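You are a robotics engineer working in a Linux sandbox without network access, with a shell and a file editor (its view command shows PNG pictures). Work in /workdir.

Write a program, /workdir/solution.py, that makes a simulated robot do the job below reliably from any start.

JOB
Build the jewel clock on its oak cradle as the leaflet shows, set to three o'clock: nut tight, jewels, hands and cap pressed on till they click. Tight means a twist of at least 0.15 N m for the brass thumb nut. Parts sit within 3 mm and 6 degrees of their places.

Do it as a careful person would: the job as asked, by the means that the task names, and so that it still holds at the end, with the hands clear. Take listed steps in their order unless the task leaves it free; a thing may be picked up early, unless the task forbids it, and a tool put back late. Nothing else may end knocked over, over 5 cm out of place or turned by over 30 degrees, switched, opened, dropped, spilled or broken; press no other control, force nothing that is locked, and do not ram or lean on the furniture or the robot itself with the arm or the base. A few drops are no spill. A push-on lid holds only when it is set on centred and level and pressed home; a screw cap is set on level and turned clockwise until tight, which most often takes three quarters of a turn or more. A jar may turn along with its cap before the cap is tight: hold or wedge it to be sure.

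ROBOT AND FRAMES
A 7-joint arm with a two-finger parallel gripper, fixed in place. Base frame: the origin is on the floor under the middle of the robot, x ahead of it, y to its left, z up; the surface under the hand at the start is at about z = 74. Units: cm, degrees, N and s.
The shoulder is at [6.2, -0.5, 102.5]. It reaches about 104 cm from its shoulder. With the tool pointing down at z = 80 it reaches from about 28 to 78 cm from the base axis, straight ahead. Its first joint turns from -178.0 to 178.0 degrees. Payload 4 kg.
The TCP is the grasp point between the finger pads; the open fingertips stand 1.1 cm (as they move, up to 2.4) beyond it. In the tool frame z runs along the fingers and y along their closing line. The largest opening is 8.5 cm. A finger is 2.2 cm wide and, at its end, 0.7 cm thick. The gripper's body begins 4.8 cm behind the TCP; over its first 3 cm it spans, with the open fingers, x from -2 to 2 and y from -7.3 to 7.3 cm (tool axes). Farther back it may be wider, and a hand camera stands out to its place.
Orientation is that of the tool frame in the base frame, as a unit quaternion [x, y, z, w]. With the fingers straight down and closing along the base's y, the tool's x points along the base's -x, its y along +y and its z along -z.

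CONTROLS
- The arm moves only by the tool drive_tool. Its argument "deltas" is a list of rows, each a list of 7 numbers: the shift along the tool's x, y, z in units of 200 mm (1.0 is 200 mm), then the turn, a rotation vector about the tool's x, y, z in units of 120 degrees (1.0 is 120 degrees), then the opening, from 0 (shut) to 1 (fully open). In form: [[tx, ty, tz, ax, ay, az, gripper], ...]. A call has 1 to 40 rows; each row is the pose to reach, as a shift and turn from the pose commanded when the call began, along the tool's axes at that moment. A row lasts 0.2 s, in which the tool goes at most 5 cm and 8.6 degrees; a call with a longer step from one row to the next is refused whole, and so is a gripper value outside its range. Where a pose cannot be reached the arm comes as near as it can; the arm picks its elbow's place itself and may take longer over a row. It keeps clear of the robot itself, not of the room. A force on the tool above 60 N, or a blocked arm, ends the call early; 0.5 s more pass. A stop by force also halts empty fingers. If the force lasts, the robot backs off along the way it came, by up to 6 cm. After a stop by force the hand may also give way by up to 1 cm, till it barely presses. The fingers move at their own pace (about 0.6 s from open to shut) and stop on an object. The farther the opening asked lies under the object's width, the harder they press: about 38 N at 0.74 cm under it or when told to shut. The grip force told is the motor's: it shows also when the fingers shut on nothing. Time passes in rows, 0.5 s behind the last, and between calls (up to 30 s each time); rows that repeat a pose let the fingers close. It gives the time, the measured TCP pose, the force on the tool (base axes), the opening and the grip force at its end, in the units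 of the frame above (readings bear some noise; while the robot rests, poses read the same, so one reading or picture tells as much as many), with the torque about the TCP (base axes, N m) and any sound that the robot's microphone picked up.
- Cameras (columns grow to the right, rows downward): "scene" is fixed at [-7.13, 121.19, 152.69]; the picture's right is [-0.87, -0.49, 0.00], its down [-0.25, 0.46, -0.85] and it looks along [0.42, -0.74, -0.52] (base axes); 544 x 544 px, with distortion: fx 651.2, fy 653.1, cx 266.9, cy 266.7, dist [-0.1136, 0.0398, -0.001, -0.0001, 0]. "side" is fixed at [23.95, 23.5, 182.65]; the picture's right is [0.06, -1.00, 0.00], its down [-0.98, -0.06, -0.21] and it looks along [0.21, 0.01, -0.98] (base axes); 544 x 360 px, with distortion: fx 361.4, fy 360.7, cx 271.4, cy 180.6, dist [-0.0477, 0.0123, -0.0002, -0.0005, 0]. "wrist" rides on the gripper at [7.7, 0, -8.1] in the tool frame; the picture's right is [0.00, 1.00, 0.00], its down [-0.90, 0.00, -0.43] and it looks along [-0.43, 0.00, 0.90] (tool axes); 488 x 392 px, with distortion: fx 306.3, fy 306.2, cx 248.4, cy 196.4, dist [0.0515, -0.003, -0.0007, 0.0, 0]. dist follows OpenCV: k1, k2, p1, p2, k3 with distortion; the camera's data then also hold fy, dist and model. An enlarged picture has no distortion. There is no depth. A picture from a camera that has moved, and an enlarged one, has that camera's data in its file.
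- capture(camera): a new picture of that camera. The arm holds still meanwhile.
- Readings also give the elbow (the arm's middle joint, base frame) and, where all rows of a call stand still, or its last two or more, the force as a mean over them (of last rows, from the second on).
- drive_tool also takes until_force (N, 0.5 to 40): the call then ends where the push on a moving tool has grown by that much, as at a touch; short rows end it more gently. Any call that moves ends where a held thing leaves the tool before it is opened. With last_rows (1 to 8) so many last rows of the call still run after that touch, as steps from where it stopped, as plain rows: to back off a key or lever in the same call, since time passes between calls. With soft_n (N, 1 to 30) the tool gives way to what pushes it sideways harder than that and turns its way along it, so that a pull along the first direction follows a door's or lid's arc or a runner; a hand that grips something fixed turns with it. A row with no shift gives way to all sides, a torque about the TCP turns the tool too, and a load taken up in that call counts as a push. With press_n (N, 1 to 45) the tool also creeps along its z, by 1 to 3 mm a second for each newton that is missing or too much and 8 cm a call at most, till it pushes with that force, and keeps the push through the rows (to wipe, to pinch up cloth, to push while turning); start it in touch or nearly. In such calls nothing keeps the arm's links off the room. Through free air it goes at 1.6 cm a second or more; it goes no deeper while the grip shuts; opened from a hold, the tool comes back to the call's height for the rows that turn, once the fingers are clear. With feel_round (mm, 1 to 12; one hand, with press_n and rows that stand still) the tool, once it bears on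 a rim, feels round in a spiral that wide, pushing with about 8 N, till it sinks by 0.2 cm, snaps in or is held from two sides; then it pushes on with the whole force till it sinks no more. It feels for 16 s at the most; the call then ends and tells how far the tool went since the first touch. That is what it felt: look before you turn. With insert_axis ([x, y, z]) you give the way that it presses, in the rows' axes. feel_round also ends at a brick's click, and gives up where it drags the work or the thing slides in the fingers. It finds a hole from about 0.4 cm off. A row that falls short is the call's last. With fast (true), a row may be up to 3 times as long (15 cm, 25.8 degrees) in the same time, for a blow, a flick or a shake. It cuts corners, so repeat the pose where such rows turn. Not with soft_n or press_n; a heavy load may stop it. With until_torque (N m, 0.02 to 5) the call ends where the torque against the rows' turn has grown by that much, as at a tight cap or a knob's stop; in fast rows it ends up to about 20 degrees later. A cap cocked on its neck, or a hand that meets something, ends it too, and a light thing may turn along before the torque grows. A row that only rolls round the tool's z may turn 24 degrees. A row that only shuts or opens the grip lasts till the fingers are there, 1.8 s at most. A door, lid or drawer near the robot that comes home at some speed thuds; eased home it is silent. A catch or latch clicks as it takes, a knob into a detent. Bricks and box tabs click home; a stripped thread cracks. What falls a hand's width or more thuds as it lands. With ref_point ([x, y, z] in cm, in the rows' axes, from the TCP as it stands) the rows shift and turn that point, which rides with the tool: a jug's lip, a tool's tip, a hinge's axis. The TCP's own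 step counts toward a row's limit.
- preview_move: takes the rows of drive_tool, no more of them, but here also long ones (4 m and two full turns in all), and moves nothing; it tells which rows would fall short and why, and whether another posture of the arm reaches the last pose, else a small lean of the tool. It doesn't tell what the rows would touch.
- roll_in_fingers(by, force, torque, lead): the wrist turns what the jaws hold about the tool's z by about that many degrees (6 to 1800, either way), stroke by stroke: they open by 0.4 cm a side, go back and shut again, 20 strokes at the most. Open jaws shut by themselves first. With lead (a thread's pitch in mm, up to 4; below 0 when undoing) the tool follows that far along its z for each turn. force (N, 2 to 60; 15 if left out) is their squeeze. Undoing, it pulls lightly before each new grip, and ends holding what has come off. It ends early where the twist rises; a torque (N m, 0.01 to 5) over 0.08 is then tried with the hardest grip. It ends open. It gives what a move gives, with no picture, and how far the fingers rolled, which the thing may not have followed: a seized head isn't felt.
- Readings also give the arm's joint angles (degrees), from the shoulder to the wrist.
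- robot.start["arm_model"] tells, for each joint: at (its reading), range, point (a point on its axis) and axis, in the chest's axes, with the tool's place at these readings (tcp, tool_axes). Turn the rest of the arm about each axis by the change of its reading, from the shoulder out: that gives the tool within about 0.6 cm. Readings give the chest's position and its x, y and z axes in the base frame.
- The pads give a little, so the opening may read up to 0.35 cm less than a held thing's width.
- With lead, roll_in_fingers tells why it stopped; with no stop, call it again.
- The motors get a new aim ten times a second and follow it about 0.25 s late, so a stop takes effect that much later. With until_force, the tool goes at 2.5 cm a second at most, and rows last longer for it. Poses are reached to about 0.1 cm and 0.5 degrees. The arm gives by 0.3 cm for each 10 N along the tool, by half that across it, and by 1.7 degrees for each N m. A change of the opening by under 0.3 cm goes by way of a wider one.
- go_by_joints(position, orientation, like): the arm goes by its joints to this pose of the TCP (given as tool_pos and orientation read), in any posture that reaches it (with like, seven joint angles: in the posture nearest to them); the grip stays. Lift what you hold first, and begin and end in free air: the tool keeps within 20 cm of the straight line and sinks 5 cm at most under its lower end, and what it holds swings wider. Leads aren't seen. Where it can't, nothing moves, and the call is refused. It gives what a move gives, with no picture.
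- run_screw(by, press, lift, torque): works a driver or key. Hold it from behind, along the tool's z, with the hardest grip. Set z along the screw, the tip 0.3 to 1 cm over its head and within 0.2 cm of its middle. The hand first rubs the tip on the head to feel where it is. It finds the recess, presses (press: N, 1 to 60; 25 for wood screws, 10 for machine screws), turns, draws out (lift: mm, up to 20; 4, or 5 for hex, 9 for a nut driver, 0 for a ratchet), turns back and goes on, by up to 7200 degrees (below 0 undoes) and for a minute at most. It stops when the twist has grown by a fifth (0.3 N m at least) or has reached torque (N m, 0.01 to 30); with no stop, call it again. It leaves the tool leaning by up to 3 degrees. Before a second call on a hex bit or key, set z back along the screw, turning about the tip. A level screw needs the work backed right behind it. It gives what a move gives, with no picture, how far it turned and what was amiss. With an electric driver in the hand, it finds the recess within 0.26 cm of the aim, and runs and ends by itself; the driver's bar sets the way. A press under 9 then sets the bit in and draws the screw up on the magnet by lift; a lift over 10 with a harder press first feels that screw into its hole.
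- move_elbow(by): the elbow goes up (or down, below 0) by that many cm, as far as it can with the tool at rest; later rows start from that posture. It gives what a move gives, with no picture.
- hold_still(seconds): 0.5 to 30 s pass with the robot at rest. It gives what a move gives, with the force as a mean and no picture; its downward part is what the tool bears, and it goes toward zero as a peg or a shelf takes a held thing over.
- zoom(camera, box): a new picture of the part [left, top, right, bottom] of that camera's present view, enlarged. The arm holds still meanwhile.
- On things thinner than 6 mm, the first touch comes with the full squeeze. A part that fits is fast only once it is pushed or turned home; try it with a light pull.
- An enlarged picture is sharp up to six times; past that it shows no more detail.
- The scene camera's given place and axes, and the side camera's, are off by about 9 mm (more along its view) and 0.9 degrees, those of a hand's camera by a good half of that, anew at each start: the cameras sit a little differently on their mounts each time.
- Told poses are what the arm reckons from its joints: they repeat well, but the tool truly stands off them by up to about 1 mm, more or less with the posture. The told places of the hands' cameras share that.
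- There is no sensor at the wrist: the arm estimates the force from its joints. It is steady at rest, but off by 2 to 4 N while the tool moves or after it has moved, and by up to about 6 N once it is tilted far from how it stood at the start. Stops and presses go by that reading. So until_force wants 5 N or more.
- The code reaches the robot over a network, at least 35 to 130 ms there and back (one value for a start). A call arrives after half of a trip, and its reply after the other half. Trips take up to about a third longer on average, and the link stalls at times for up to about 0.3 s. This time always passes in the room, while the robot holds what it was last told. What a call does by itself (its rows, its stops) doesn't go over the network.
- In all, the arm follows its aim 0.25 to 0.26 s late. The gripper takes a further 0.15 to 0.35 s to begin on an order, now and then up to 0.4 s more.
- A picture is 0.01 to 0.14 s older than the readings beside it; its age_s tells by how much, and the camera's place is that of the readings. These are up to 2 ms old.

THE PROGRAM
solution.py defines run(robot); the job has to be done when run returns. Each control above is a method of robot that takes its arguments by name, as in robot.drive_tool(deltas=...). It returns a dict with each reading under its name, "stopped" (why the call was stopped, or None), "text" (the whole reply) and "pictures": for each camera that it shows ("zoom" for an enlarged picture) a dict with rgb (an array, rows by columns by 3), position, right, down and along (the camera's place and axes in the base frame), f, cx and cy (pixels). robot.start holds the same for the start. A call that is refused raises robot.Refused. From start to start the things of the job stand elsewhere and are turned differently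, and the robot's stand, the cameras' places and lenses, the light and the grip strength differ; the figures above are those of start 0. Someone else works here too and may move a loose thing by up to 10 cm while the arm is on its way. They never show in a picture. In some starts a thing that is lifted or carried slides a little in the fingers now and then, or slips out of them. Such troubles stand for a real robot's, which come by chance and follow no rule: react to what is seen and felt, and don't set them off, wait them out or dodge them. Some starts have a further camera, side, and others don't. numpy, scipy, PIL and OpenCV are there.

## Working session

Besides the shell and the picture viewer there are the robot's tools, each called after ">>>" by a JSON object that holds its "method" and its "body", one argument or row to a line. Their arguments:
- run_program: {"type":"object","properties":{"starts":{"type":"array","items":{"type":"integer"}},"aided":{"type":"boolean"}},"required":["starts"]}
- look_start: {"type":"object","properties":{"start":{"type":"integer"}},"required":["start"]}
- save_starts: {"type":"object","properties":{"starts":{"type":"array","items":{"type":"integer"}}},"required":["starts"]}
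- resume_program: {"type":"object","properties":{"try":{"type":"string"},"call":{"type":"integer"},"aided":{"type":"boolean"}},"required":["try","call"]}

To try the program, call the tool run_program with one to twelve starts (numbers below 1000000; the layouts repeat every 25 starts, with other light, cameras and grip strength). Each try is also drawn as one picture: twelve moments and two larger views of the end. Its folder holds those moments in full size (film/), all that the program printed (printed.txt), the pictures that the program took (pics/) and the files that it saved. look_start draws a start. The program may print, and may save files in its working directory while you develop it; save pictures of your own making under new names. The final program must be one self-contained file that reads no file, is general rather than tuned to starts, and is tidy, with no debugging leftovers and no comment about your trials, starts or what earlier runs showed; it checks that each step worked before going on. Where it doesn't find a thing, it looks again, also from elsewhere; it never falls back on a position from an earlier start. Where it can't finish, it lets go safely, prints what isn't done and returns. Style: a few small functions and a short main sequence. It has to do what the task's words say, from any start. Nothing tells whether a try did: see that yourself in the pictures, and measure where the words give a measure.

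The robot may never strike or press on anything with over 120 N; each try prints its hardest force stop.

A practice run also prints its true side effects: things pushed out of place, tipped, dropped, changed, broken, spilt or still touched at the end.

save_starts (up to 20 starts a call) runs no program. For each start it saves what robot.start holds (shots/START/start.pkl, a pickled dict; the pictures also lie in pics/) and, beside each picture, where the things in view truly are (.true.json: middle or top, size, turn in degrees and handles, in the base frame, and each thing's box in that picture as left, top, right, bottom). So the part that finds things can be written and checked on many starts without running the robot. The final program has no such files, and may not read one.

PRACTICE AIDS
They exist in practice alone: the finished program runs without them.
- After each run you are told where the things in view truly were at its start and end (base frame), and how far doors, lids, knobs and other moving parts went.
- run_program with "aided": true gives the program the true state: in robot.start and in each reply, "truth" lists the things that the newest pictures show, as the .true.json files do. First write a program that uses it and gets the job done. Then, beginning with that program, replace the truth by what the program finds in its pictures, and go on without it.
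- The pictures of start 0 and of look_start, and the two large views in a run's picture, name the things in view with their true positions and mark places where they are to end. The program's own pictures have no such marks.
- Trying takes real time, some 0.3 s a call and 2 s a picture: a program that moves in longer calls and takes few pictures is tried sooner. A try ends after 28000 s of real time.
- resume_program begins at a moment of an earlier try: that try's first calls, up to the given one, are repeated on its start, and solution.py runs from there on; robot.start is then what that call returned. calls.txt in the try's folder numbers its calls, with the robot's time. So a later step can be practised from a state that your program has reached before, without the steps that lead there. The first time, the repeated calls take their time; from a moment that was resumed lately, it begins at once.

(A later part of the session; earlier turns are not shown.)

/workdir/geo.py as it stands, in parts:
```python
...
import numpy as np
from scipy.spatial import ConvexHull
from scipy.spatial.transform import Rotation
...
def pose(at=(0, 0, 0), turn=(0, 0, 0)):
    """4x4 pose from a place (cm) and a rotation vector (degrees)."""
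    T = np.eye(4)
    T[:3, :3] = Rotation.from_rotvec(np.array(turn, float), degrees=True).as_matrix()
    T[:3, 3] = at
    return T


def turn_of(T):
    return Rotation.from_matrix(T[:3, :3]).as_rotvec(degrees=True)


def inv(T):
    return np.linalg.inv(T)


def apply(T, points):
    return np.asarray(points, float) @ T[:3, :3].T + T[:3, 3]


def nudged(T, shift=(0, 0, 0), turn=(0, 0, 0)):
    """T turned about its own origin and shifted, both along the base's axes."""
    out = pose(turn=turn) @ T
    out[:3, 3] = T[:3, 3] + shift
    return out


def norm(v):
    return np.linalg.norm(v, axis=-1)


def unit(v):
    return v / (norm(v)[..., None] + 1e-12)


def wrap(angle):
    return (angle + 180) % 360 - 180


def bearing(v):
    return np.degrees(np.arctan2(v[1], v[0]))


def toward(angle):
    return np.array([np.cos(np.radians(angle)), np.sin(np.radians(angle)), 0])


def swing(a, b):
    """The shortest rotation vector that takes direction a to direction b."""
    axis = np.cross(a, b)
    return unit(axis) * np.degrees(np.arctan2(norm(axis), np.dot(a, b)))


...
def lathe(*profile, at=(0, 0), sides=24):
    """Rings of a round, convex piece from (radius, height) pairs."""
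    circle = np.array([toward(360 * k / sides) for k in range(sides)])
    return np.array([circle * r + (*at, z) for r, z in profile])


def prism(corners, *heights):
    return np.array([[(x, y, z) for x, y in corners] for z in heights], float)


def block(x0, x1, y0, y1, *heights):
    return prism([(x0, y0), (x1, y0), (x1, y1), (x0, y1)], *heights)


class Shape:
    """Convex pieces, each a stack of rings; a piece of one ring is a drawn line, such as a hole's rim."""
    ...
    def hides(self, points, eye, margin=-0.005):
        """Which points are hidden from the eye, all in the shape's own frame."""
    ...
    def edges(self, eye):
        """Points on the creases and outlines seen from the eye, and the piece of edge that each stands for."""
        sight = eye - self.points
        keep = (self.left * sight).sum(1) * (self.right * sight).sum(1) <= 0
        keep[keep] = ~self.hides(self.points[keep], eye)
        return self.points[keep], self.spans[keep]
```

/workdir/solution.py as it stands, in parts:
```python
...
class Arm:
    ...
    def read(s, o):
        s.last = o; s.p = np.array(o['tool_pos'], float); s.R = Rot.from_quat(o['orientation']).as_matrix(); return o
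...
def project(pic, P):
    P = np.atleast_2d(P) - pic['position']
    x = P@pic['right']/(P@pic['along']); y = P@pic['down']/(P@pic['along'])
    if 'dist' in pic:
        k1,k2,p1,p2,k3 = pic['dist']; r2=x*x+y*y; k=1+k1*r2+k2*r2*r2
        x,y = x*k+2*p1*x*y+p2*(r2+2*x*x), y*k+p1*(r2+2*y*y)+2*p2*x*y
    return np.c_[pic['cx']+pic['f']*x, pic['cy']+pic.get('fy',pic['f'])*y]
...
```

View /workdir/v/a.png

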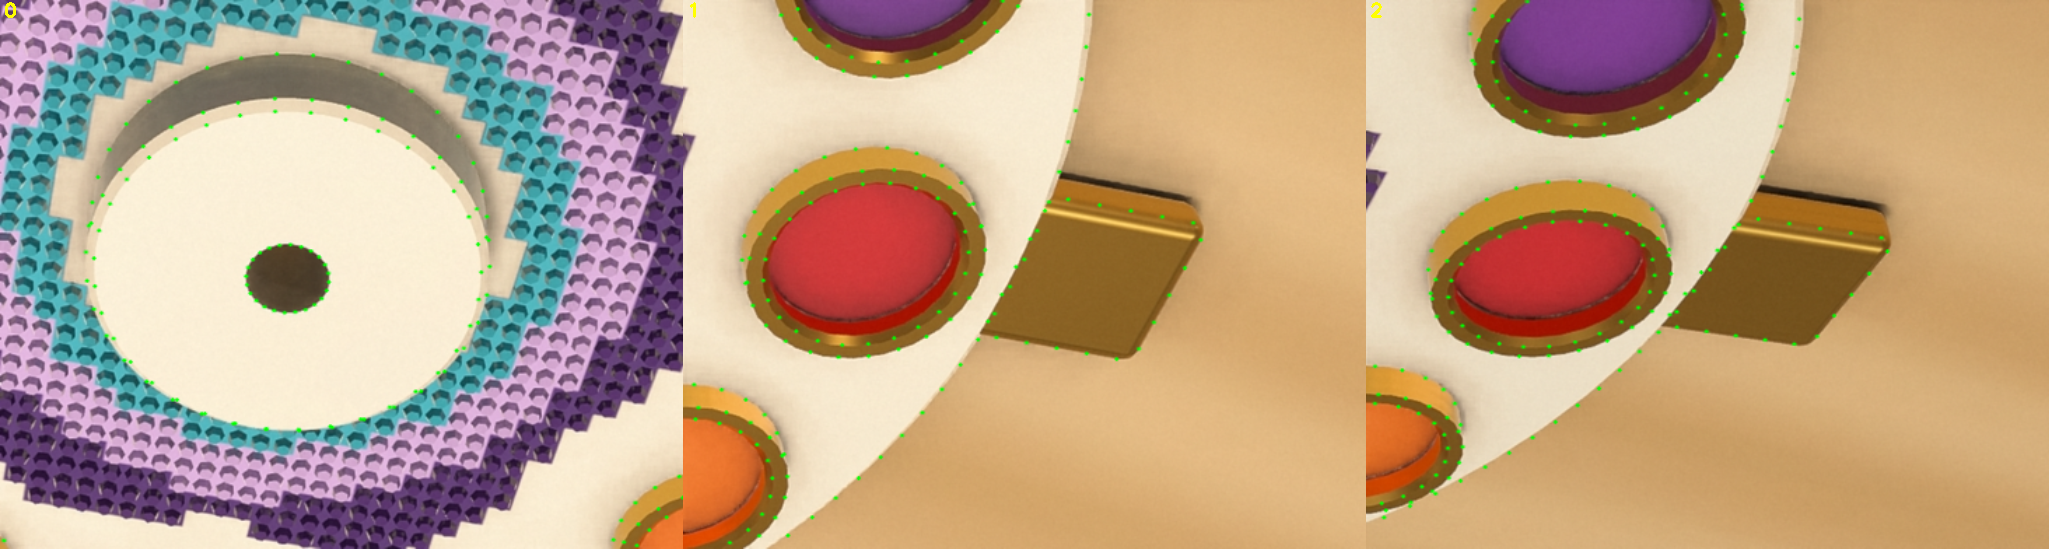

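```bash
cd /workdir; mkdir -p src; cp geo.py src/a_geo.py; sed -i 's/^from scipy.spatial import ConvexHull/from scipy.optimize import least_squares\nfrom scipy.spatial import ConvexHull, cKDTree/' src/a_geo.py
cat > src/b_models.py <<'E'


# ---------------------------------------------------------------- the kit (cm; x is twelve o'clock)

NOTCHED = [(-2.85, -2.85), (2.85, -2.85), (2.85, -0.9), (4.65, -0.9), (4.65, 0.9), (2.85, 0.9), (2.85, 2.85), (-2.85, 2.85)]
POCKET = Shape(prism(NOTCHED, 0))
CRADLE = Shape(prism(NOTCHED, 0), block(-9.2, 11.2, -9.2, 9.2, 0), step=0.4)
BOARD_Z, BENCH_Z = -2.6, -3.5  # from the cradle's top

SOCKETS = [7.07 * toward(-30 * hour) + 0.6 * Z for hour in range(12)]
SHAFT = [lathe((0.4, 1.5), (0.4, 4.58), (0.3, 4.7), sides=16), lathe((0.275, 4.7), (0.275, 5.7), sides=16),
         lathe((0.19, 5.7), (0.19, 6.6), sides=16), lathe((0.12, 6.6), (0.12, 7.15), sides=16)]
MOVEMENT = Shape(block(-2.8, 2.8, -2.8, 2.8, 0, 1.5), *SHAFT, lathe((0.76, 0.45), at=(3.66, 0)),
                 lathe((0.4, 0.45), at=(3.66, 0)), step=0.3)
FACE = Shape(lathe((8.97, 0.55), sides=72), lathe((2.2, 0.6), (2.2, 1.5), (2.1, 1.6)), lathe((0.45, 1.6)),
             block(8.95, 10.75, -1, 1, 0.55),
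             *[lathe((r, 1.0), at=c[:2]) for c in SOCKETS for r in (1.1, 1.27)], step=0.4)
RING = Shape(lathe((1.2, 0), (1.2, 0.4)), lathe((0.5, 0)), lathe((0.5, 0.4)))
WASHER = Shape(lathe((1.4, 0), (1.4, 0.4)), lathe((0.5, 0)), lathe((0.5, 0.4)))
NUT = Shape(lathe((1.19, 0), (1.19, 0.8)), lathe((0.5, 0)), lathe((0.5, 0.8)))
JEWEL = Shape(lathe((0.87, 0), (0.985, 0.15), (0.985, 1.24), (0.59, 1.7)))
CAP = Shape(lathe((0.68, 0), (0.68, 0.55), (0.68, 0.95), (0.35, 1.27)))


def clock_hand(hole, widest, half_width, length):
    blade = [(0.7, -0.23), (widest, -half_width), (length, 0), (widest, half_width), (0.7, 0.23)]
    return Shape(lathe((0.8, 0), (0.8, 0.85)), lathe((hole, 0)), lathe((hole, 0.85)), prism(blade, 0.07))


HOUR = clock_hand(0.36, 2.8, 0.63, 4.6)
MINUTE = clock_hand(0.27, 4.1, 0.44, 6.7)


def fingertip(width):
    """How far the fingertips stand beyond the TCP at this opening."""
    return np.sqrt(32.7 - (width / 2 - 0.55) ** 2) - 3.29


def fingers(width):
    tip, y = fingertip(width), width / 2
    parts = [(1.15, y - 0.03, y + 0.8, tip + 0.05), (1.2, y + 0.7, y + 1.7, tip - 1.5), (1.9, y - 0.03, y + 4, tip - 3.6)]
    return Shape(*[block(-x, x, s * near, s * far, -6, end) for x, near, far, end in parts for s in (1, -1)], step=9)
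E
cat > src/c_vision.py <<'E'


# ---------------------------------------------------------------- fitting shapes to pictures

def camera_pose(picture):
    axes = np.c_[picture["right"], picture["down"], picture["along"]]
    return pose(picture["position"], Rotation.from_matrix(axes).as_rotvec(degrees=True))


class View:
    """A picture of the hand's camera, with the camera's and the tool's pose."""

    def __init__(self, picture, mount, fix, width):
        self.rgb, self.f, self.centre = picture["rgb"], picture["f"], np.array([picture["cx"], picture["cy"]])
        self.size = np.array(self.rgb.shape[1::-1])
        self.told = camera_pose(picture)
        self.camera, self.tool = self.told @ fix, self.told @ inv(mount)
        self.covers = [(fingers(width), self.tool)]
        self.lab = cv2.GaussianBlur(cv2.cvtColor(self.rgb.astype(np.float32) / 255, cv2.COLOR_RGB2Lab), (0, 0), 1.0)
        gx, gy = (cv2.Sobel(self.lab, cv2.CV_32F, d, 1 - d, scale=1 / 8) for d in (1, 0))
        self.faint = 0.35 + 2 * float(np.median(norm(gx)))
        slopes = [norm(gx * np.float32(np.cos(a)) + gy * np.float32(np.sin(a))) for a in np.arange(8) * np.pi / 8]
        maps = []
        for k in range(8):
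            crisp = (slopes[k] - np.maximum(0.6 * slopes[k - 4], cv2.GaussianBlur(slopes[k], (0, 0), 4))).clip(0)
            maps.append(cv2.blur(cv2.dilate(crisp / (crisp + self.faint), np.ones((3, 3))), (3, 3))[::2, ::2] - 0.25)
        self.maps = np.array(maps)

    def project(self, points):
        q = apply(inv(self.camera), points)
        return q[..., :2] / q[..., 2:] * self.f + self.centre

    def on_plane(self, pixels, z):
        rays = np.insert((np.array(pixels, float) - self.centre) / self.f, 2, 1, axis=-1) @ self.camera[:3, :3].T
        return self.camera[:3, 3] + rays * (z - self.camera[2, 3]) / rays[..., 2:]

    def sees(self, points, margin=3):
        pixels = self.project(points)
        seen = ((pixels > margin) & (pixels < self.size - margin)).all(1)
        for shape, T in self.covers:
            seen &= ~shape.hides(apply(inv(T), points), apply(inv(T), self.camera[:3, 3]))
        return seen

    def outline(self, shape, T):
        """The shape's visible edges: points, pixels, normals and lengths in the picture."""
        points, spans = shape.edges(apply(inv(T), self.camera[:3, 3]))
        points, spans = apply(T, points), spans @ T[:3, :3].T
        seen = self.sees(points)
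        points, pixels = points[seen], self.project(points[seen])
        along = self.project(points + spans[seen]) - pixels
        crowd = cKDTree(pixels).query_ball_point(pixels, 2.0, return_length=True)
        return points, pixels, unit(along)[:, ::-1] * (1, -1), norm(along) / crowd

    def match(self, shape, T, reach):
        """For each edge point, the offset to the best edge within reach pixels, and that edge's strength."""
        points, pixels, normals, lengths = self.outline(shape, T)
        if not len(points):
            return points, pixels, normals, lengths, lengths, lengths
        steps = np.arange(-reach - 1.5, reach + 1.6, 0.5)
        spots = (pixels[:, None] + normals[:, None] * steps[:, None]).astype(np.float32)
        profile = cv2.remap(self.lab, spots[..., 0], spots[..., 1], cv2.INTER_LINEAR, borderMode=cv2.BORDER_REPLICATE)
        slope = norm(profile[:, 4:] - profile[:, :-4]) / 2
        before, here, after, steps = slope[:, :-2], slope[:, 1:-1], slope[:, 2:], steps[3:-3]
        strength = (here >= before) * (here >= after) * here ** 2 / (here ** 2 + self.faint ** 2 * 2)
        best = np.arange(len(points)), (strength * np.exp(-0.5 * (steps / reach) ** 2)).argmax(1)
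        fine = (before[best] - after[best]) / (before[best] - 2 * here[best] + after[best] - 1e-6) / 4
        return points, pixels, normals, lengths, steps[best[1]] + fine.clip(-0.25, 0.25), strength[best]

    def votes(self, shape, T, reach):
        """How well the outline lies on edges, for each shift in the picture (in steps of two pixels)."""
        _, pixels, normals, lengths = self.outline(shape, T)
        if getattr(self, "reach", None) != reach:
            padded = np.pad(self.maps, ((0, 0), (reach, reach), (reach, reach)))
            self.reach, self.windows = reach, np.lib.stride_tricks.sliding_window_view(padded, (2 * reach + 1,) * 2, (1, 2))
        bins = np.round(np.arctan2(normals[:, 1], normals[:, 0]) * 8 / np.pi).astype(int) % 8
        u, v = np.round(pixels / 2).astype(int).T
        return np.tensordot(lengths.astype(np.float32), self.windows[bins, v, u], 1)


def search(views, shape, guesses, span, rise=0.0):
    """Shifts each guess (all near one place) by up to span sideways and rise upward onto the edges; best first."""
    at = apply(guesses[0], shape.corners.mean(0))
    step = 2.5 * norm(at - views[0].camera[:3, 3]) / views[0].f
    flat, tall = np.arange(-int(span / step), int(span / step) + 1) * step, np.arange(-int(rise / step / 2), int(rise / step / 2) + 1) * step * 2
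    shifts = np.stack(np.meshgrid(flat, flat, tall), -1).reshape(-1, 3)
    moves = [np.round((v.project(at + shifts) - v.project(at)) / 2).astype(int) for v in views]
    reaches = [abs(m).max() for m in moves]
    found = []
    for T in guesses:
        total = sum(v.votes(shape, T, r)[m[:, 1] + r, m[:, 0] + r] for v, m, r in zip(views, moves, reaches))
        found.append((total.max(), nudged(T, shifts[total.argmax()])))
    return [T for _, T in sorted(found, key=lambda f: -f[0])]


def refine(views, shape, start, hold=(0, 0, 0, 0, 0, 0), reaches=(5, 4, 3, 2, 2)):
    """Least-squares fit of a pose to the edges; hold ties its shift (cm) and turn (degrees) to the start."""
    T, prior = start, np.diag((np.array(hold) + (1, 1, 1, 0.1, 0.1, 0.1)) ** 2)
    for reach in reaches:
        slopes, offsets, strengths = [], [], []
        for view in views:
            points, pixels, normals, lengths, offset, strength = view.match(shape, T, reach)
            slope = np.stack([((view.project(points + 0.01 * axis) - pixels) * normals).sum(1) * 100 for axis in (X, Y, Z)], 1)
            slopes.append(np.c_[slope, np.radians(np.cross(points - T[:3, 3], slope))])
            offsets.append(offset)
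            strengths.append(strength * lengths / 6)
        A, offset, strength = (np.concatenate(v) for v in (slopes, offsets, strengths))
        gone, step = np.r_[T[:3, 3] - start[:3, 3], turn_of(T @ inv(start))], np.zeros(6)
        for _ in range(4):
            weight = strength / (1 + ((offset - A @ step) / (0.4 * reach)) ** 2)
            step = np.linalg.solve(A.T * weight @ A + prior, A.T * weight @ offset - prior @ gone)
        T = nudged(T, step[:3], step[3:])
    return T


def support(views, shape, T):
    """The share of the outline that lies on edges, and the evidence for the pose in pixels of edge."""
    length, offset, strength = (np.concatenate(v) for v in zip(*[view.match(shape, T, 3)[3:] for view in views]))
    met = (length * strength * np.exp(-0.5 * (offset / 1.3) ** 2)).sum()
    return met / (length.sum() + 1e-9), met - 0.3 * length.sum()


def best_fit(views, shape, guesses, hold=(0, 0, 0, 0, 0, 0)):
    return max((refine(views, shape, T, hold) for T in guesses), key=lambda T: support(views, shape, T)[1])


LEVEL = (0, 0, 0, 99, 99, 0)
SLIDE = (0, 0, 999, 99, 99, 0)
E
cat > src/d_arm.py <<'E'


# ---------------------------------------------------------------- the arm

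class Trouble(Exception):
    """A step did not work."""


SHOULDER = np.array([6.0, 0.0, 102.5])
UPPER_ARM, FOREARM, WRIST_TO_TCP, FULL_OPENING = 42.1, 31.4, 31.0, 8.5


def azimuth(point):
    return bearing(point - SHOULDER)


def pointing(at, heading, lean=0.0):
    """A downward tool pose with the camera on the side of heading and the fingers leaning that way."""
    return pose(at, heading * Z) @ pose(turn=-lean * Y) @ pose(turn=180 * X)


def tilt_and_heading(T):
    """The tool's tilt from straight down, and its heading counted from the direction away from the robot."""
    tilt = swing(-Z, T[:3, 2])
    return tilt, wrap(bearing(apply(pose(turn=-tilt), T[:3, 0])) - azimuth(T[:3, 3]))


def reachable(T):
    """Whether the arm gets to this pose, elbow up, with room to its joint limits."""
    line = apply(T, -WRIST_TO_TCP * Z) - SHOULDER
    length = norm(line)
    if not 28 < length < 72.3 or abs(tilt_and_heading(T)[1]) > 160:
        return False
    along = (length ** 2 + UPPER_ARM ** 2 - FOREARM ** 2) / (2 * length)
    elbow = unit(line) * along + unit(np.cross(line, np.cross(Z, line))) * np.sqrt(UPPER_ARM ** 2 - along ** 2)
    return norm(swing(unit(line - elbow), T[:3, 2])) < 108


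class Arm:
    def __init__(self, robot):
        self.robot, self.reply, self.opening, self.settled = robot, robot.start, FULL_OPENING, 0
        self.at = self.reading()
        self.mount, self.fix = inv(self.at) @ camera_pose(robot.start["pictures"]["wrist"]), np.eye(4)

    def reading(self):
        return pose(self.reply["tool_pos"], Rotation.from_quat(self.reply["orientation"]).as_rotvec(degrees=True))

    @property
    def width(self):
        return self.reply["grip_width"]

    def note(self, reply, meant=None):
        """Keeps track of the commanded pose: readings are noisy, so in free air they only trim it."""
        self.reply = reply
        told = self.reading()
        if meant is None or reply["stopped"] or norm(told[:3, 3] - meant[:3, 3]) > 0.3 or norm(turn_of(told @ inv(meant))) > 1.2:
            self.at, self.settled = told, 0
        else:
            self.settled += 1
            gain = max(0.15, 1 / self.settled)
            self.at = nudged(meant, gain * (told[:3, 3] - meant[:3, 3]), gain * turn_of(told @ inv(meant)))
        return reply

    def drive(self, poses, **options):
        steps = [inv(self.at) @ T for T in poses]
        rows = [[*map(float, S[:3, 3] / 20), *map(float, turn_of(S) / 120), float(self.opening / FULL_OPENING)] for S in steps]
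        return self.note(self.robot.drive_tool(deltas=rows, **options), None if "press_n" in options else poses[-1])

    def move(self, *goals, step=4.6, **options):
        """Straight lines through the goals; the hand turns the way that keeps the wrist off its limit."""
        poses, start = [], self.at
        for goal in goals:
            (tilt0, heading0), (tilt1, heading1) = tilt_and_heading(start), tilt_and_heading(goal)
            heading0 += azimuth(start[:3, 3])
            heading1 += azimuth(start[:3, 3]) + wrap(azimuth(goal[:3, 3]) - azimuth(start[:3, 3]))
            line = goal[:3, 3] - start[:3, 3]
            count = int(max(norm(line) / step, np.hypot(heading1 - heading0, norm(tilt1 - tilt0)) / 7.0)) + 1
            poses += [nudged(pointing(start[:3, 3] + k * line, heading0 + k * (heading1 - heading0)), turn=tilt0 + k * (tilt1 - tilt0))
                      for k in np.arange(1, count + 1) / count]
            start = goal
        while poses:
            turned = [k for k, T in enumerate(poses[:40]) if norm(turn_of(inv(self.at) @ T)) > 165]
            count = turned[0] if turned else 40
            if self.drive(poses[:count], **options)["stopped"]:
                break
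            poses = poses[count:]
        return self.reply

    def unwind(self, goal):
        """Goes by the joints to the plain elbow-up posture."""
        like = [azimuth(goal[:3, 3]), 20, 0, 85, 0, 70, tilt_and_heading(goal)[1]]
        self.note(self.robot.go_by_joints(position=goal[:3, 3].tolist(), like=[float(a) for a in like],
                                          orientation=Rotation.from_matrix(goal[:3, :3]).as_quat().tolist()))

    def picture(self, point=None, half=None):
        """A picture reaching half cm above and below the point, or the whole view."""
        wrist = self.robot.start["pictures"]["wrist"]
        size = np.array(wrist["rgb"].shape[1::-1], float)
        middle, reach = size / 2, size / 2
        if point is not None:
            q = apply(inv(self.at @ self.mount @ self.fix), point)
            reach = reach * np.clip(half / q[2] * wrist["f"] / reach[1], 1 / 6, 1)
            middle = np.clip(q[:2] / q[2] * wrist["f"] + (wrist["cx"], wrist["cy"]), reach, size - reach)
        reply = self.robot.zoom(camera="wrist", box=[*map(float, middle - reach), *map(float, middle + reach)])
        return View(reply["pictures"]["zoom"], self.mount, self.fix, self.width)

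    def viewpoint(self, point, distance, heading=0.0, lean=0.0, aside=0.0, slant=18.0):
        """A pose from which the camera sees the point, slant degrees off the fingers' line and aside cm to one side."""
        sight = distance * np.array([-np.sin(np.radians(slant)), 0, np.cos(np.radians(slant))]) + aside * Y
        for extra in range(0, 50, 5):
            T = nudged(pointing(point, azimuth(point) + heading, lean), turn=-extra * toward(azimuth(point) + 90))
            T = T @ pose(-sight - (self.mount @ self.fix)[:3, 3])
            if reachable(T):
                return T
        raise Trouble("a place is out of sight")
E
cat > src/e_setup.py <<'E'


# ---------------------------------------------------------------- getting to know the bench

def overhead(arm, point, height):
    """A whole picture taken straight down, with the point in its upper part, clear of the fingers."""
    lean = np.degrees(np.arccos(arm.mount[2, 2]))
    inward = min(norm((point - SHOULDER)[:2]) - 0.27 * height, 70)
    spot = np.r_[SHOULDER[:2], point[2] + height] + inward * toward(azimuth(point))
    return pointing(spot, azimuth(point), lean) @ pose(-arm.mount[:3, 3])


def find_cradle(arm):
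    """Looks down where the scene camera points, then around there, until the cradle shows."""
    scene, top = arm.robot.start["pictures"]["scene"], 77.5
    middle = scene["position"] + scene["along"] * (top - scene["position"][2]) / scene["along"][2]
    for k, (turn, radius) in enumerate([(5, 60), (30, 60), (-20, 60), (5, 45), (5, 75), (55, 60), (-45, 60)]):
        spot = np.r_[SHOULDER[:2], top] + radius * toward(azimuth(middle) + turn)
        (arm.move if k else arm.unwind)(overhead(arm, spot, 45))
        view = arm.picture()
        guesses = search([view], CRADLE, [pose(spot, yaw * Z) for yaw in range(0, 360, 3)], 20)
        rough = best_fit([view], CRADLE, guesses[:8], LEVEL)
        if support([view], CRADLE, rough)[0] > 0.45:
            return rough
    raise Trouble("the cradle is not to be seen")


def calibrate(arm, cradle):
    """Fits the camera's true seat on the hand and the cradle's pose to views of the pocket from all round."""
    views, matches, mounts = [], [], []
    for distance, heading, lean, aside in [(30, 0, 0, 11), (30, 0, 0, -11), (19, 0, 0, 0), (21, 80, 0, 0),
                                           (21, -80, 0, 0), (23, 0, 22, 0)]:
        arm.move(arm.viewpoint(cradle[:3, 3], distance, heading, lean, aside))
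        view = arm.picture(apply(cradle, 0.8 * X), 6)
        guesses = [nudged(cradle, turn=yaw * Z) for yaw in (-2, 0, 2)]
        seen = best_fit([view], POCKET, search([view], POCKET, guesses, 2.5), LEVEL)
        if support([view], POCKET, seen)[0] > 0.5:
            points, pixels, normals, _, offsets, strengths = view.match(POCKET, seen, 2)
            matches.append((apply(inv(seen), points), pixels + normals * offsets[:, None], normals * strengths[:, None]))
            views.append(view)
            mounts.append(inv(arm.reading()) @ view.told)
    if len(views) < 5:
        raise Trouble("the cradle's pocket does not show clearly")

    def misses(x):
        for view in views:
            view.camera = view.told @ pose(x[:3], x[3:6])
        T = nudged(cradle, x[6:9], x[9] * Z)
        return np.concatenate([((v.project(apply(T, p)) - at) * n).sum(1) for v, (p, at, n) in zip(views, matches)])

    x = least_squares(misses, np.zeros(10), loss="soft_l1").x
    mean = np.mean(mounts, 0)
    arm.mount, arm.fix = pose(mean[:3, 3], turn_of(mean)), pose(x[:3], x[3:6])
    trace("calibrated", x, np.std(misses(x)))
    return nudged(cradle, x[6:9], x[9] * Z)
E
cat > src/z_dev.py <<'E'


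# ---- development hooks
import pickle, time, traceback
np.set_printoptions(precision=2, suppress=True, linewidth=170)
LOG = []
TAG = ['']
def trace(*a):
    print(*[round(float(x), 2) if isinstance(x, (float, np.floating)) else x for x in a])
_vinit = View.__init__
def _logged(self, picture, mount, fix, width):
    _vinit(self, picture, mount, fix, width)
    self.n = len(LOG)
    LOG.append(dict(picture={k: v for k, v in picture.items() if k != 'rgb'}, png=cv2.imencode('.png', picture['rgb'])[1].tobytes(), mount=mount, fix=fix, width=width, tag=TAG[0]))
View.__init__ = _logged
STATE = {}
def dump():
    pickle.dump((LOG, STATE), open('log.pkl', 'wb'))
E
cat > x1.py <<'E'
def run(robot):
    t=time.time()
    try:
        arm=Arm(robot)
        TAG[0]='find'; cradle=find_cradle(arm); trace(cradle[:3,3],turn_of(cradle),arm.reply['joint angles'])
        TAG[0]='calib'; cradle=calibrate(arm,cradle); trace(cradle[:3,3],turn_of(cradle),arm.mount[:3,3],turn_of(arm.mount),arm.reply['joint angles'])
        STATE['cradle']=cradle
        TAG[0]='survey'
        for x,y in [(10,0),(10,32),(-9,32),(-9,0),(-9,-32),(10,-32)]:
            arm.move(overhead(arm,apply(cradle,[x,y,BOARD_Z]),42)); arm.picture()
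        trace(arm.reply['joint angles'],arm.reply['clock'],time.time()-t)
    except Exception: traceback.print_exc()
    dump()
E
cat > mk.sh <<'E'
#!/bin/bash
# dev build: all of src + an optional experiment file
cat src/[a-y]_*.py src/z_dev.py $1 > solution.py; cat src/[a-y]_*.py src/z_dev.py > lib.py; python3 -c "import ast;ast.parse(open('solution.py').read())"; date
E
chmod +x mk.sh; ./mk.sh x1.py
```

```text
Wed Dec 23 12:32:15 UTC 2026
```

>>> {"method": "run_program", "body": {
  "starts": [0,2,11]
}}

```text
start 0: the program ran to its end; ended at 37 s after 26 calls; force stops 0; side effects: none; picture: runs/009_start0/film.png
truly, at the start (base frame, cm): black clock movement middle [47.7, 58.7, 78.5], turned -95.0 degrees; red rubber ring middle [43.0, 44.0, 76.1], turned -90.0 degrees; cream clock face middle [62.9, 42.0, 75.7], turned 9.0 degrees; silver washer middle [43.0, 50.0, 76.1], turned -90.0 degrees; brass thumb nut middle [37.1, 55.9, 74.4], turned -55.0 degrees; red jewel middle [63.4, -15.9, 75.7], turned -130.0 degrees; orange jewel middle [47.7, -8.4, 75.7], turned -103.0 degrees; yellow jewel middle [37.0, 27.2, 74.8], turned -175.0 degrees; green jewel middle [69.9, -13.3, 75.7], turned -29.0 degrees; blue jewel middle [59.5, -15.9, 75.7], turned 106.0 degrees; purple jewel middle [41.3, 28.2, 75.7], turned -153.0 degrees; red jewel middle [55.0, -17.2, 75.7], turned 173.0 degrees; orange jewel middle [48.3, 0.4, 75.7], turned -13.0 degrees; yellow jewel middle [35.7, 16.4, 74.8], turned 34.0 degrees; green jewel middle [35.5, 22.2, 74.8], turned -125.0 degrees; blue jewel middle [35.8, -1.5, 74.8], turned 3.0 degrees
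truly, at the end (base frame, cm): black clock movement middle [47.7, 58.7, 78.5], turned -95.0 degrees; red rubber ring middle [43.0, 44.0, 76.1], turned -90.0 degrees; cream clock face middle [62.9, 42.0, 75.7], turned 9.0 degrees; silver washer middle [43.0, 50.0, 76.1], turned -90.0 degrees; brass thumb nut middle [37.1, 55.9, 74.4], turned -55.0 degrees; red jewel middle [63.4, -15.9, 75.7], turned -130.0 degrees; orange jewel middle [47.7, -8.4, 75.7], turned -103.0 degrees; yellow jewel middle [37.0, 27.2, 74.8], turned -175.0 degrees; green jewel middle [69.9, -13.3, 75.7], turned -29.0 degrees; blue jewel middle [59.5, -15.9, 75.7], turned 106.0 degrees; purple jewel middle [41.3, 28.2, 75.7], turned -153.0 degrees; red jewel middle [55.0, -17.2, 75.7], turned 173.0 degrees; orange jewel middle [48.3, 0.4, 75.7], turned -13.0 degrees; yellow jewel middle [35.7, 16.4, 74.8], turned 34.0 degrees; green jewel middle [35.5, 22.2, 74.8], turned -125.0 degrees; blue jewel middle [35.8, -1.5, 74.8], turned 3.0 degrees
[55.29 19.8  77.68] [-0.    0.    0.04] [17.9, 0.1, -3.7, 98.7, -0.1, 55.5, -0.2]
calibrated [-0.09  0.7   0.03 -0.09 -0.12  0.01 -0.79 -0.16 -0.07  0.04] 0.46
[54.5  19.64 77.61] [-0.    0.    0.08] [ 7.73 -0.01 -8.18] [-19.97 -20.02  88.4 ] [16.4, 20.6, -6.8, 116.9, 6.9, 20.8, -6.4]
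[-0.4, 2.5, 12.4, 106.8, -1.3, 45.2, 1.2] 37.0 47.31

start 2: the program ran to its end; ended at 36 s after 26 calls; force stops 0; side effects: none; picture: runs/009_start2/film.png
truly, at the start (base frame, cm): black clock movement middle [39.6, 26.5, 78.2], turned -151.0 degrees; red rubber ring middle [27.6, 47.4, 76.1], turned -45.0 degrees; cream clock face middle [38.1, 58.2, 75.7], turned 133.0 degrees; silver washer middle [23.3, 51.6, 76.1], turned -45.0 degrees; brass thumb nut middle [30.5, 39.2, 75.3], turned -56.0 degrees; red jewel middle [51.9, 21.8, 75.7], turned -38.0 degrees; orange jewel middle [61.3, 3.4, 74.8], turned -110.0 degrees; yellow jewel middle [58.2, 20.6, 75.7], turned -56.0 degrees; green jewel middle [75.3, 23.4, 75.7], turned 17.0 degrees; blue jewel middle [74.8, 9.9, 75.7], turned -35.0 degrees; purple jewel middle [85.3, 23.3, 75.7], turned -79.0 degrees; red jewel middle [49.1, 50.5, 75.7], turned 45.0 degrees; orange jewel middle [48.1, 24.0, 75.7], turned 38.0 degrees; yellow jewel middle [55.1, 9.3, 74.8], turned -74.0 degrees; green jewel middle [64.2, 0.5, 74.8], turned 141.0 degrees; blue jewel middle [67.9, 22.9, 75.7], turned -33.0 degrees
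truly, at the end (base frame, cm): black clock movement middle [39.6, 26.5, 78.2], turned -151.0 degrees; red rubber ring middle [27.6, 47.4, 76.1], turned -45.0 degrees; cream clock face middle [38.1, 58.2, 75.7], turned 133.0 degrees; silver washer middle [23.3, 51.6, 76.1], turned -45.0 degrees; brass thumb nut middle [30.5, 39.2, 75.3], turned -56.0 degrees; red jewel middle [51.9, 21.8, 75.7], turned -38.0 degrees; orange jewel middle [61.3, 3.4, 74.8], turned -110.0 degrees; yellow jewel middle [58.2, 20.6, 75.7], turned -56.0 degrees; green jewel middle [75.3, 23.4, 75.7], turned 17.0 degrees; blue jewel middle [74.8, 9.9, 75.7], turned -35.0 degrees; purple jewel middle [85.3, 23.3, 75.7], turned -79.0 degrees; red jewel middle [49.1, 50.5, 75.7], turned 45.0 degrees; orange jewel middle [48.1, 24.0, 75.7], turned 38.0 degrees; yellow jewel middle [55.1, 9.3, 74.8], turned -74.0 degrees; green jewel middle [64.2, 0.5, 74.8], turned 141.0 degrees; blue jewel middle [67.9, 22.9, 75.7], turned -33.0 degrees
[53.09 38.59 77.66] [ 0.    0.   44.98] [48.8, -0.2, 9.0, 99.0, -0.2, 55.5, 0.4]
calibrated [-0.05  0.14  0.08 -0.11  0.39 -0.01  0.03 -0.44 -0.16  0.07] 0.6
[53.12 38.15 77.5 ] [ 0.    0.   45.05] [ 7.72  0.02 -8.16] [-20.01 -19.94  88.43] [40.5, 28.2, 1.7, 102.9, -1.9, 26.7, 1.6]
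[28.0, 30.2, 20.4, 69.5, -13.9, 56.8, 9.0] 36.0 46.77

start 11: the program ran to its end; ended at 41 s after 26 calls; force stops 0; side effects: none; picture: runs/009_start11/film.png
truly, at the start (base frame, cm): black clock movement middle [28.7, 30.7, 78.2], turned 44.0 degrees; red rubber ring middle [27.6, 40.3, 76.1], turned -45.0 degrees; cream clock face middle [36.3, 54.7, 75.7], turned -45.0 degrees; silver washer middle [23.3, 44.5, 76.1], turned -45.0 degrees; brass thumb nut middle [35.9, 28.6, 75.3], turned -121.0 degrees; red jewel middle [74.3, 12.7, 75.7], turned -165.0 degrees; orange jewel middle [59.4, 7.2, 75.7], turned -132.0 degrees; yellow jewel middle [35.0, 21.4, 74.8], turned -38.0 degrees; green jewel middle [41.6, 14.8, 74.8], turned 121.0 degrees; blue jewel middle [85.3, 7.6, 75.7], turned -108.0 degrees; purple jewel middle [52.2, 47.4, 75.7], turned -40.0 degrees; red jewel middle [66.4, 38.4, 75.7], turned 10.0 degrees; orange jewel middle [65.2, 18.5, 75.7], turned -118.0 degrees; yellow jewel middle [67.5, 7.3, 75.7], turned -164.0 degrees; green jewel middle [61.9, 0.1, 75.7], turned -122.0 degrees; blue jewel middle [49.3, 15.2, 75.7], turned -100.0 degrees
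truly, at the end (base frame, cm): black clock movement middle [28.7, 30.7, 78.2], turned 44.0 degrees; red rubber ring middle [27.6, 40.3, 76.1], turned -45.0 degrees; cream clock face middle [36.3, 54.7, 75.7], turned -45.0 degrees; silver washer middle [23.3, 44.5, 76.1], turned -45.0 degrees; brass thumb nut middle [35.9, 28.6, 75.3], turned -121.0 degrees; red jewel middle [74.3, 12.7, 75.7], turned -165.0 degrees; orange jewel middle [59.4, 7.2, 75.7], turned -132.0 degrees; yellow jewel middle [35.0, 21.4, 74.8], turned -38.0 degrees; green jewel middle [41.6, 14.8, 74.8], turned 121.0 degrees; blue jewel middle [85.3, 7.6, 75.7], turned -108.0 degrees; purple jewel middle [52.2, 47.4, 75.7], turned -40.0 degrees; red jewel middle [66.4, 38.4, 75.7], turned 10.0 degrees; orange jewel middle [65.2, 18.5, 75.7], turned -118.0 degrees; yellow jewel middle [67.5, 7.3, 75.7], turned -164.0 degrees; green jewel middle [61.9, 0.1, 75.7], turned -122.0 degrees; blue jewel middle [49.3, 15.2, 75.7], turned -100.0 degrees
[53.36 31.29 77.41] [ 0.  0. 45.] [1.4, 1.1, -31.8, 98.1, 0.8, 55.3, -0.3]
calibrated [-0.02  0.02 -0.18 -0.23  0.13  0.11 -0.19 -0.23  0.2  -0.06] 0.29
[53.17 31.06 77.61] [ 0.    0.   44.94] [ 7.71  0.03 -8.2 ] [-19.99 -19.95  88.39] [16.4, 26.6, -23.3, 110.0, 26.7, 25.5, -24.1]
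[3.7, 28.2, -12.9, 72.3, 8.8, 55.0, -6.0] 40.5 51.91
```

```bash
cd /workdir; ls runs | tail -3
```

```text
009_start0
009_start11
009_start2
```

```bash
cd /workdir && ls && cat mk.sh && wc -l src/*
```

```text
base.py
dev.py
geo.py
lib.py
mk.sh
mont.py
pics
runs
shots
solution.py
src
start0
t1.py
t2.py
t3.py
v
x1.py
#!/bin/bash
# dev build: all of src + an optional experiment file
cat src/[a-y]_*.py src/z_dev.py $1 > solution.py; cat src/[a-y]_*.py src/z_dev.py > lib.py; python3 -c "import ast;ast.parse(open('solution.py').read())"; date
  116 src/a_geo.py
   42 src/b_models.py
  127 src/c_vision.py
  115 src/d_arm.py
   55 src/e_setup.py
   18 src/z_dev.py
  473 total
```

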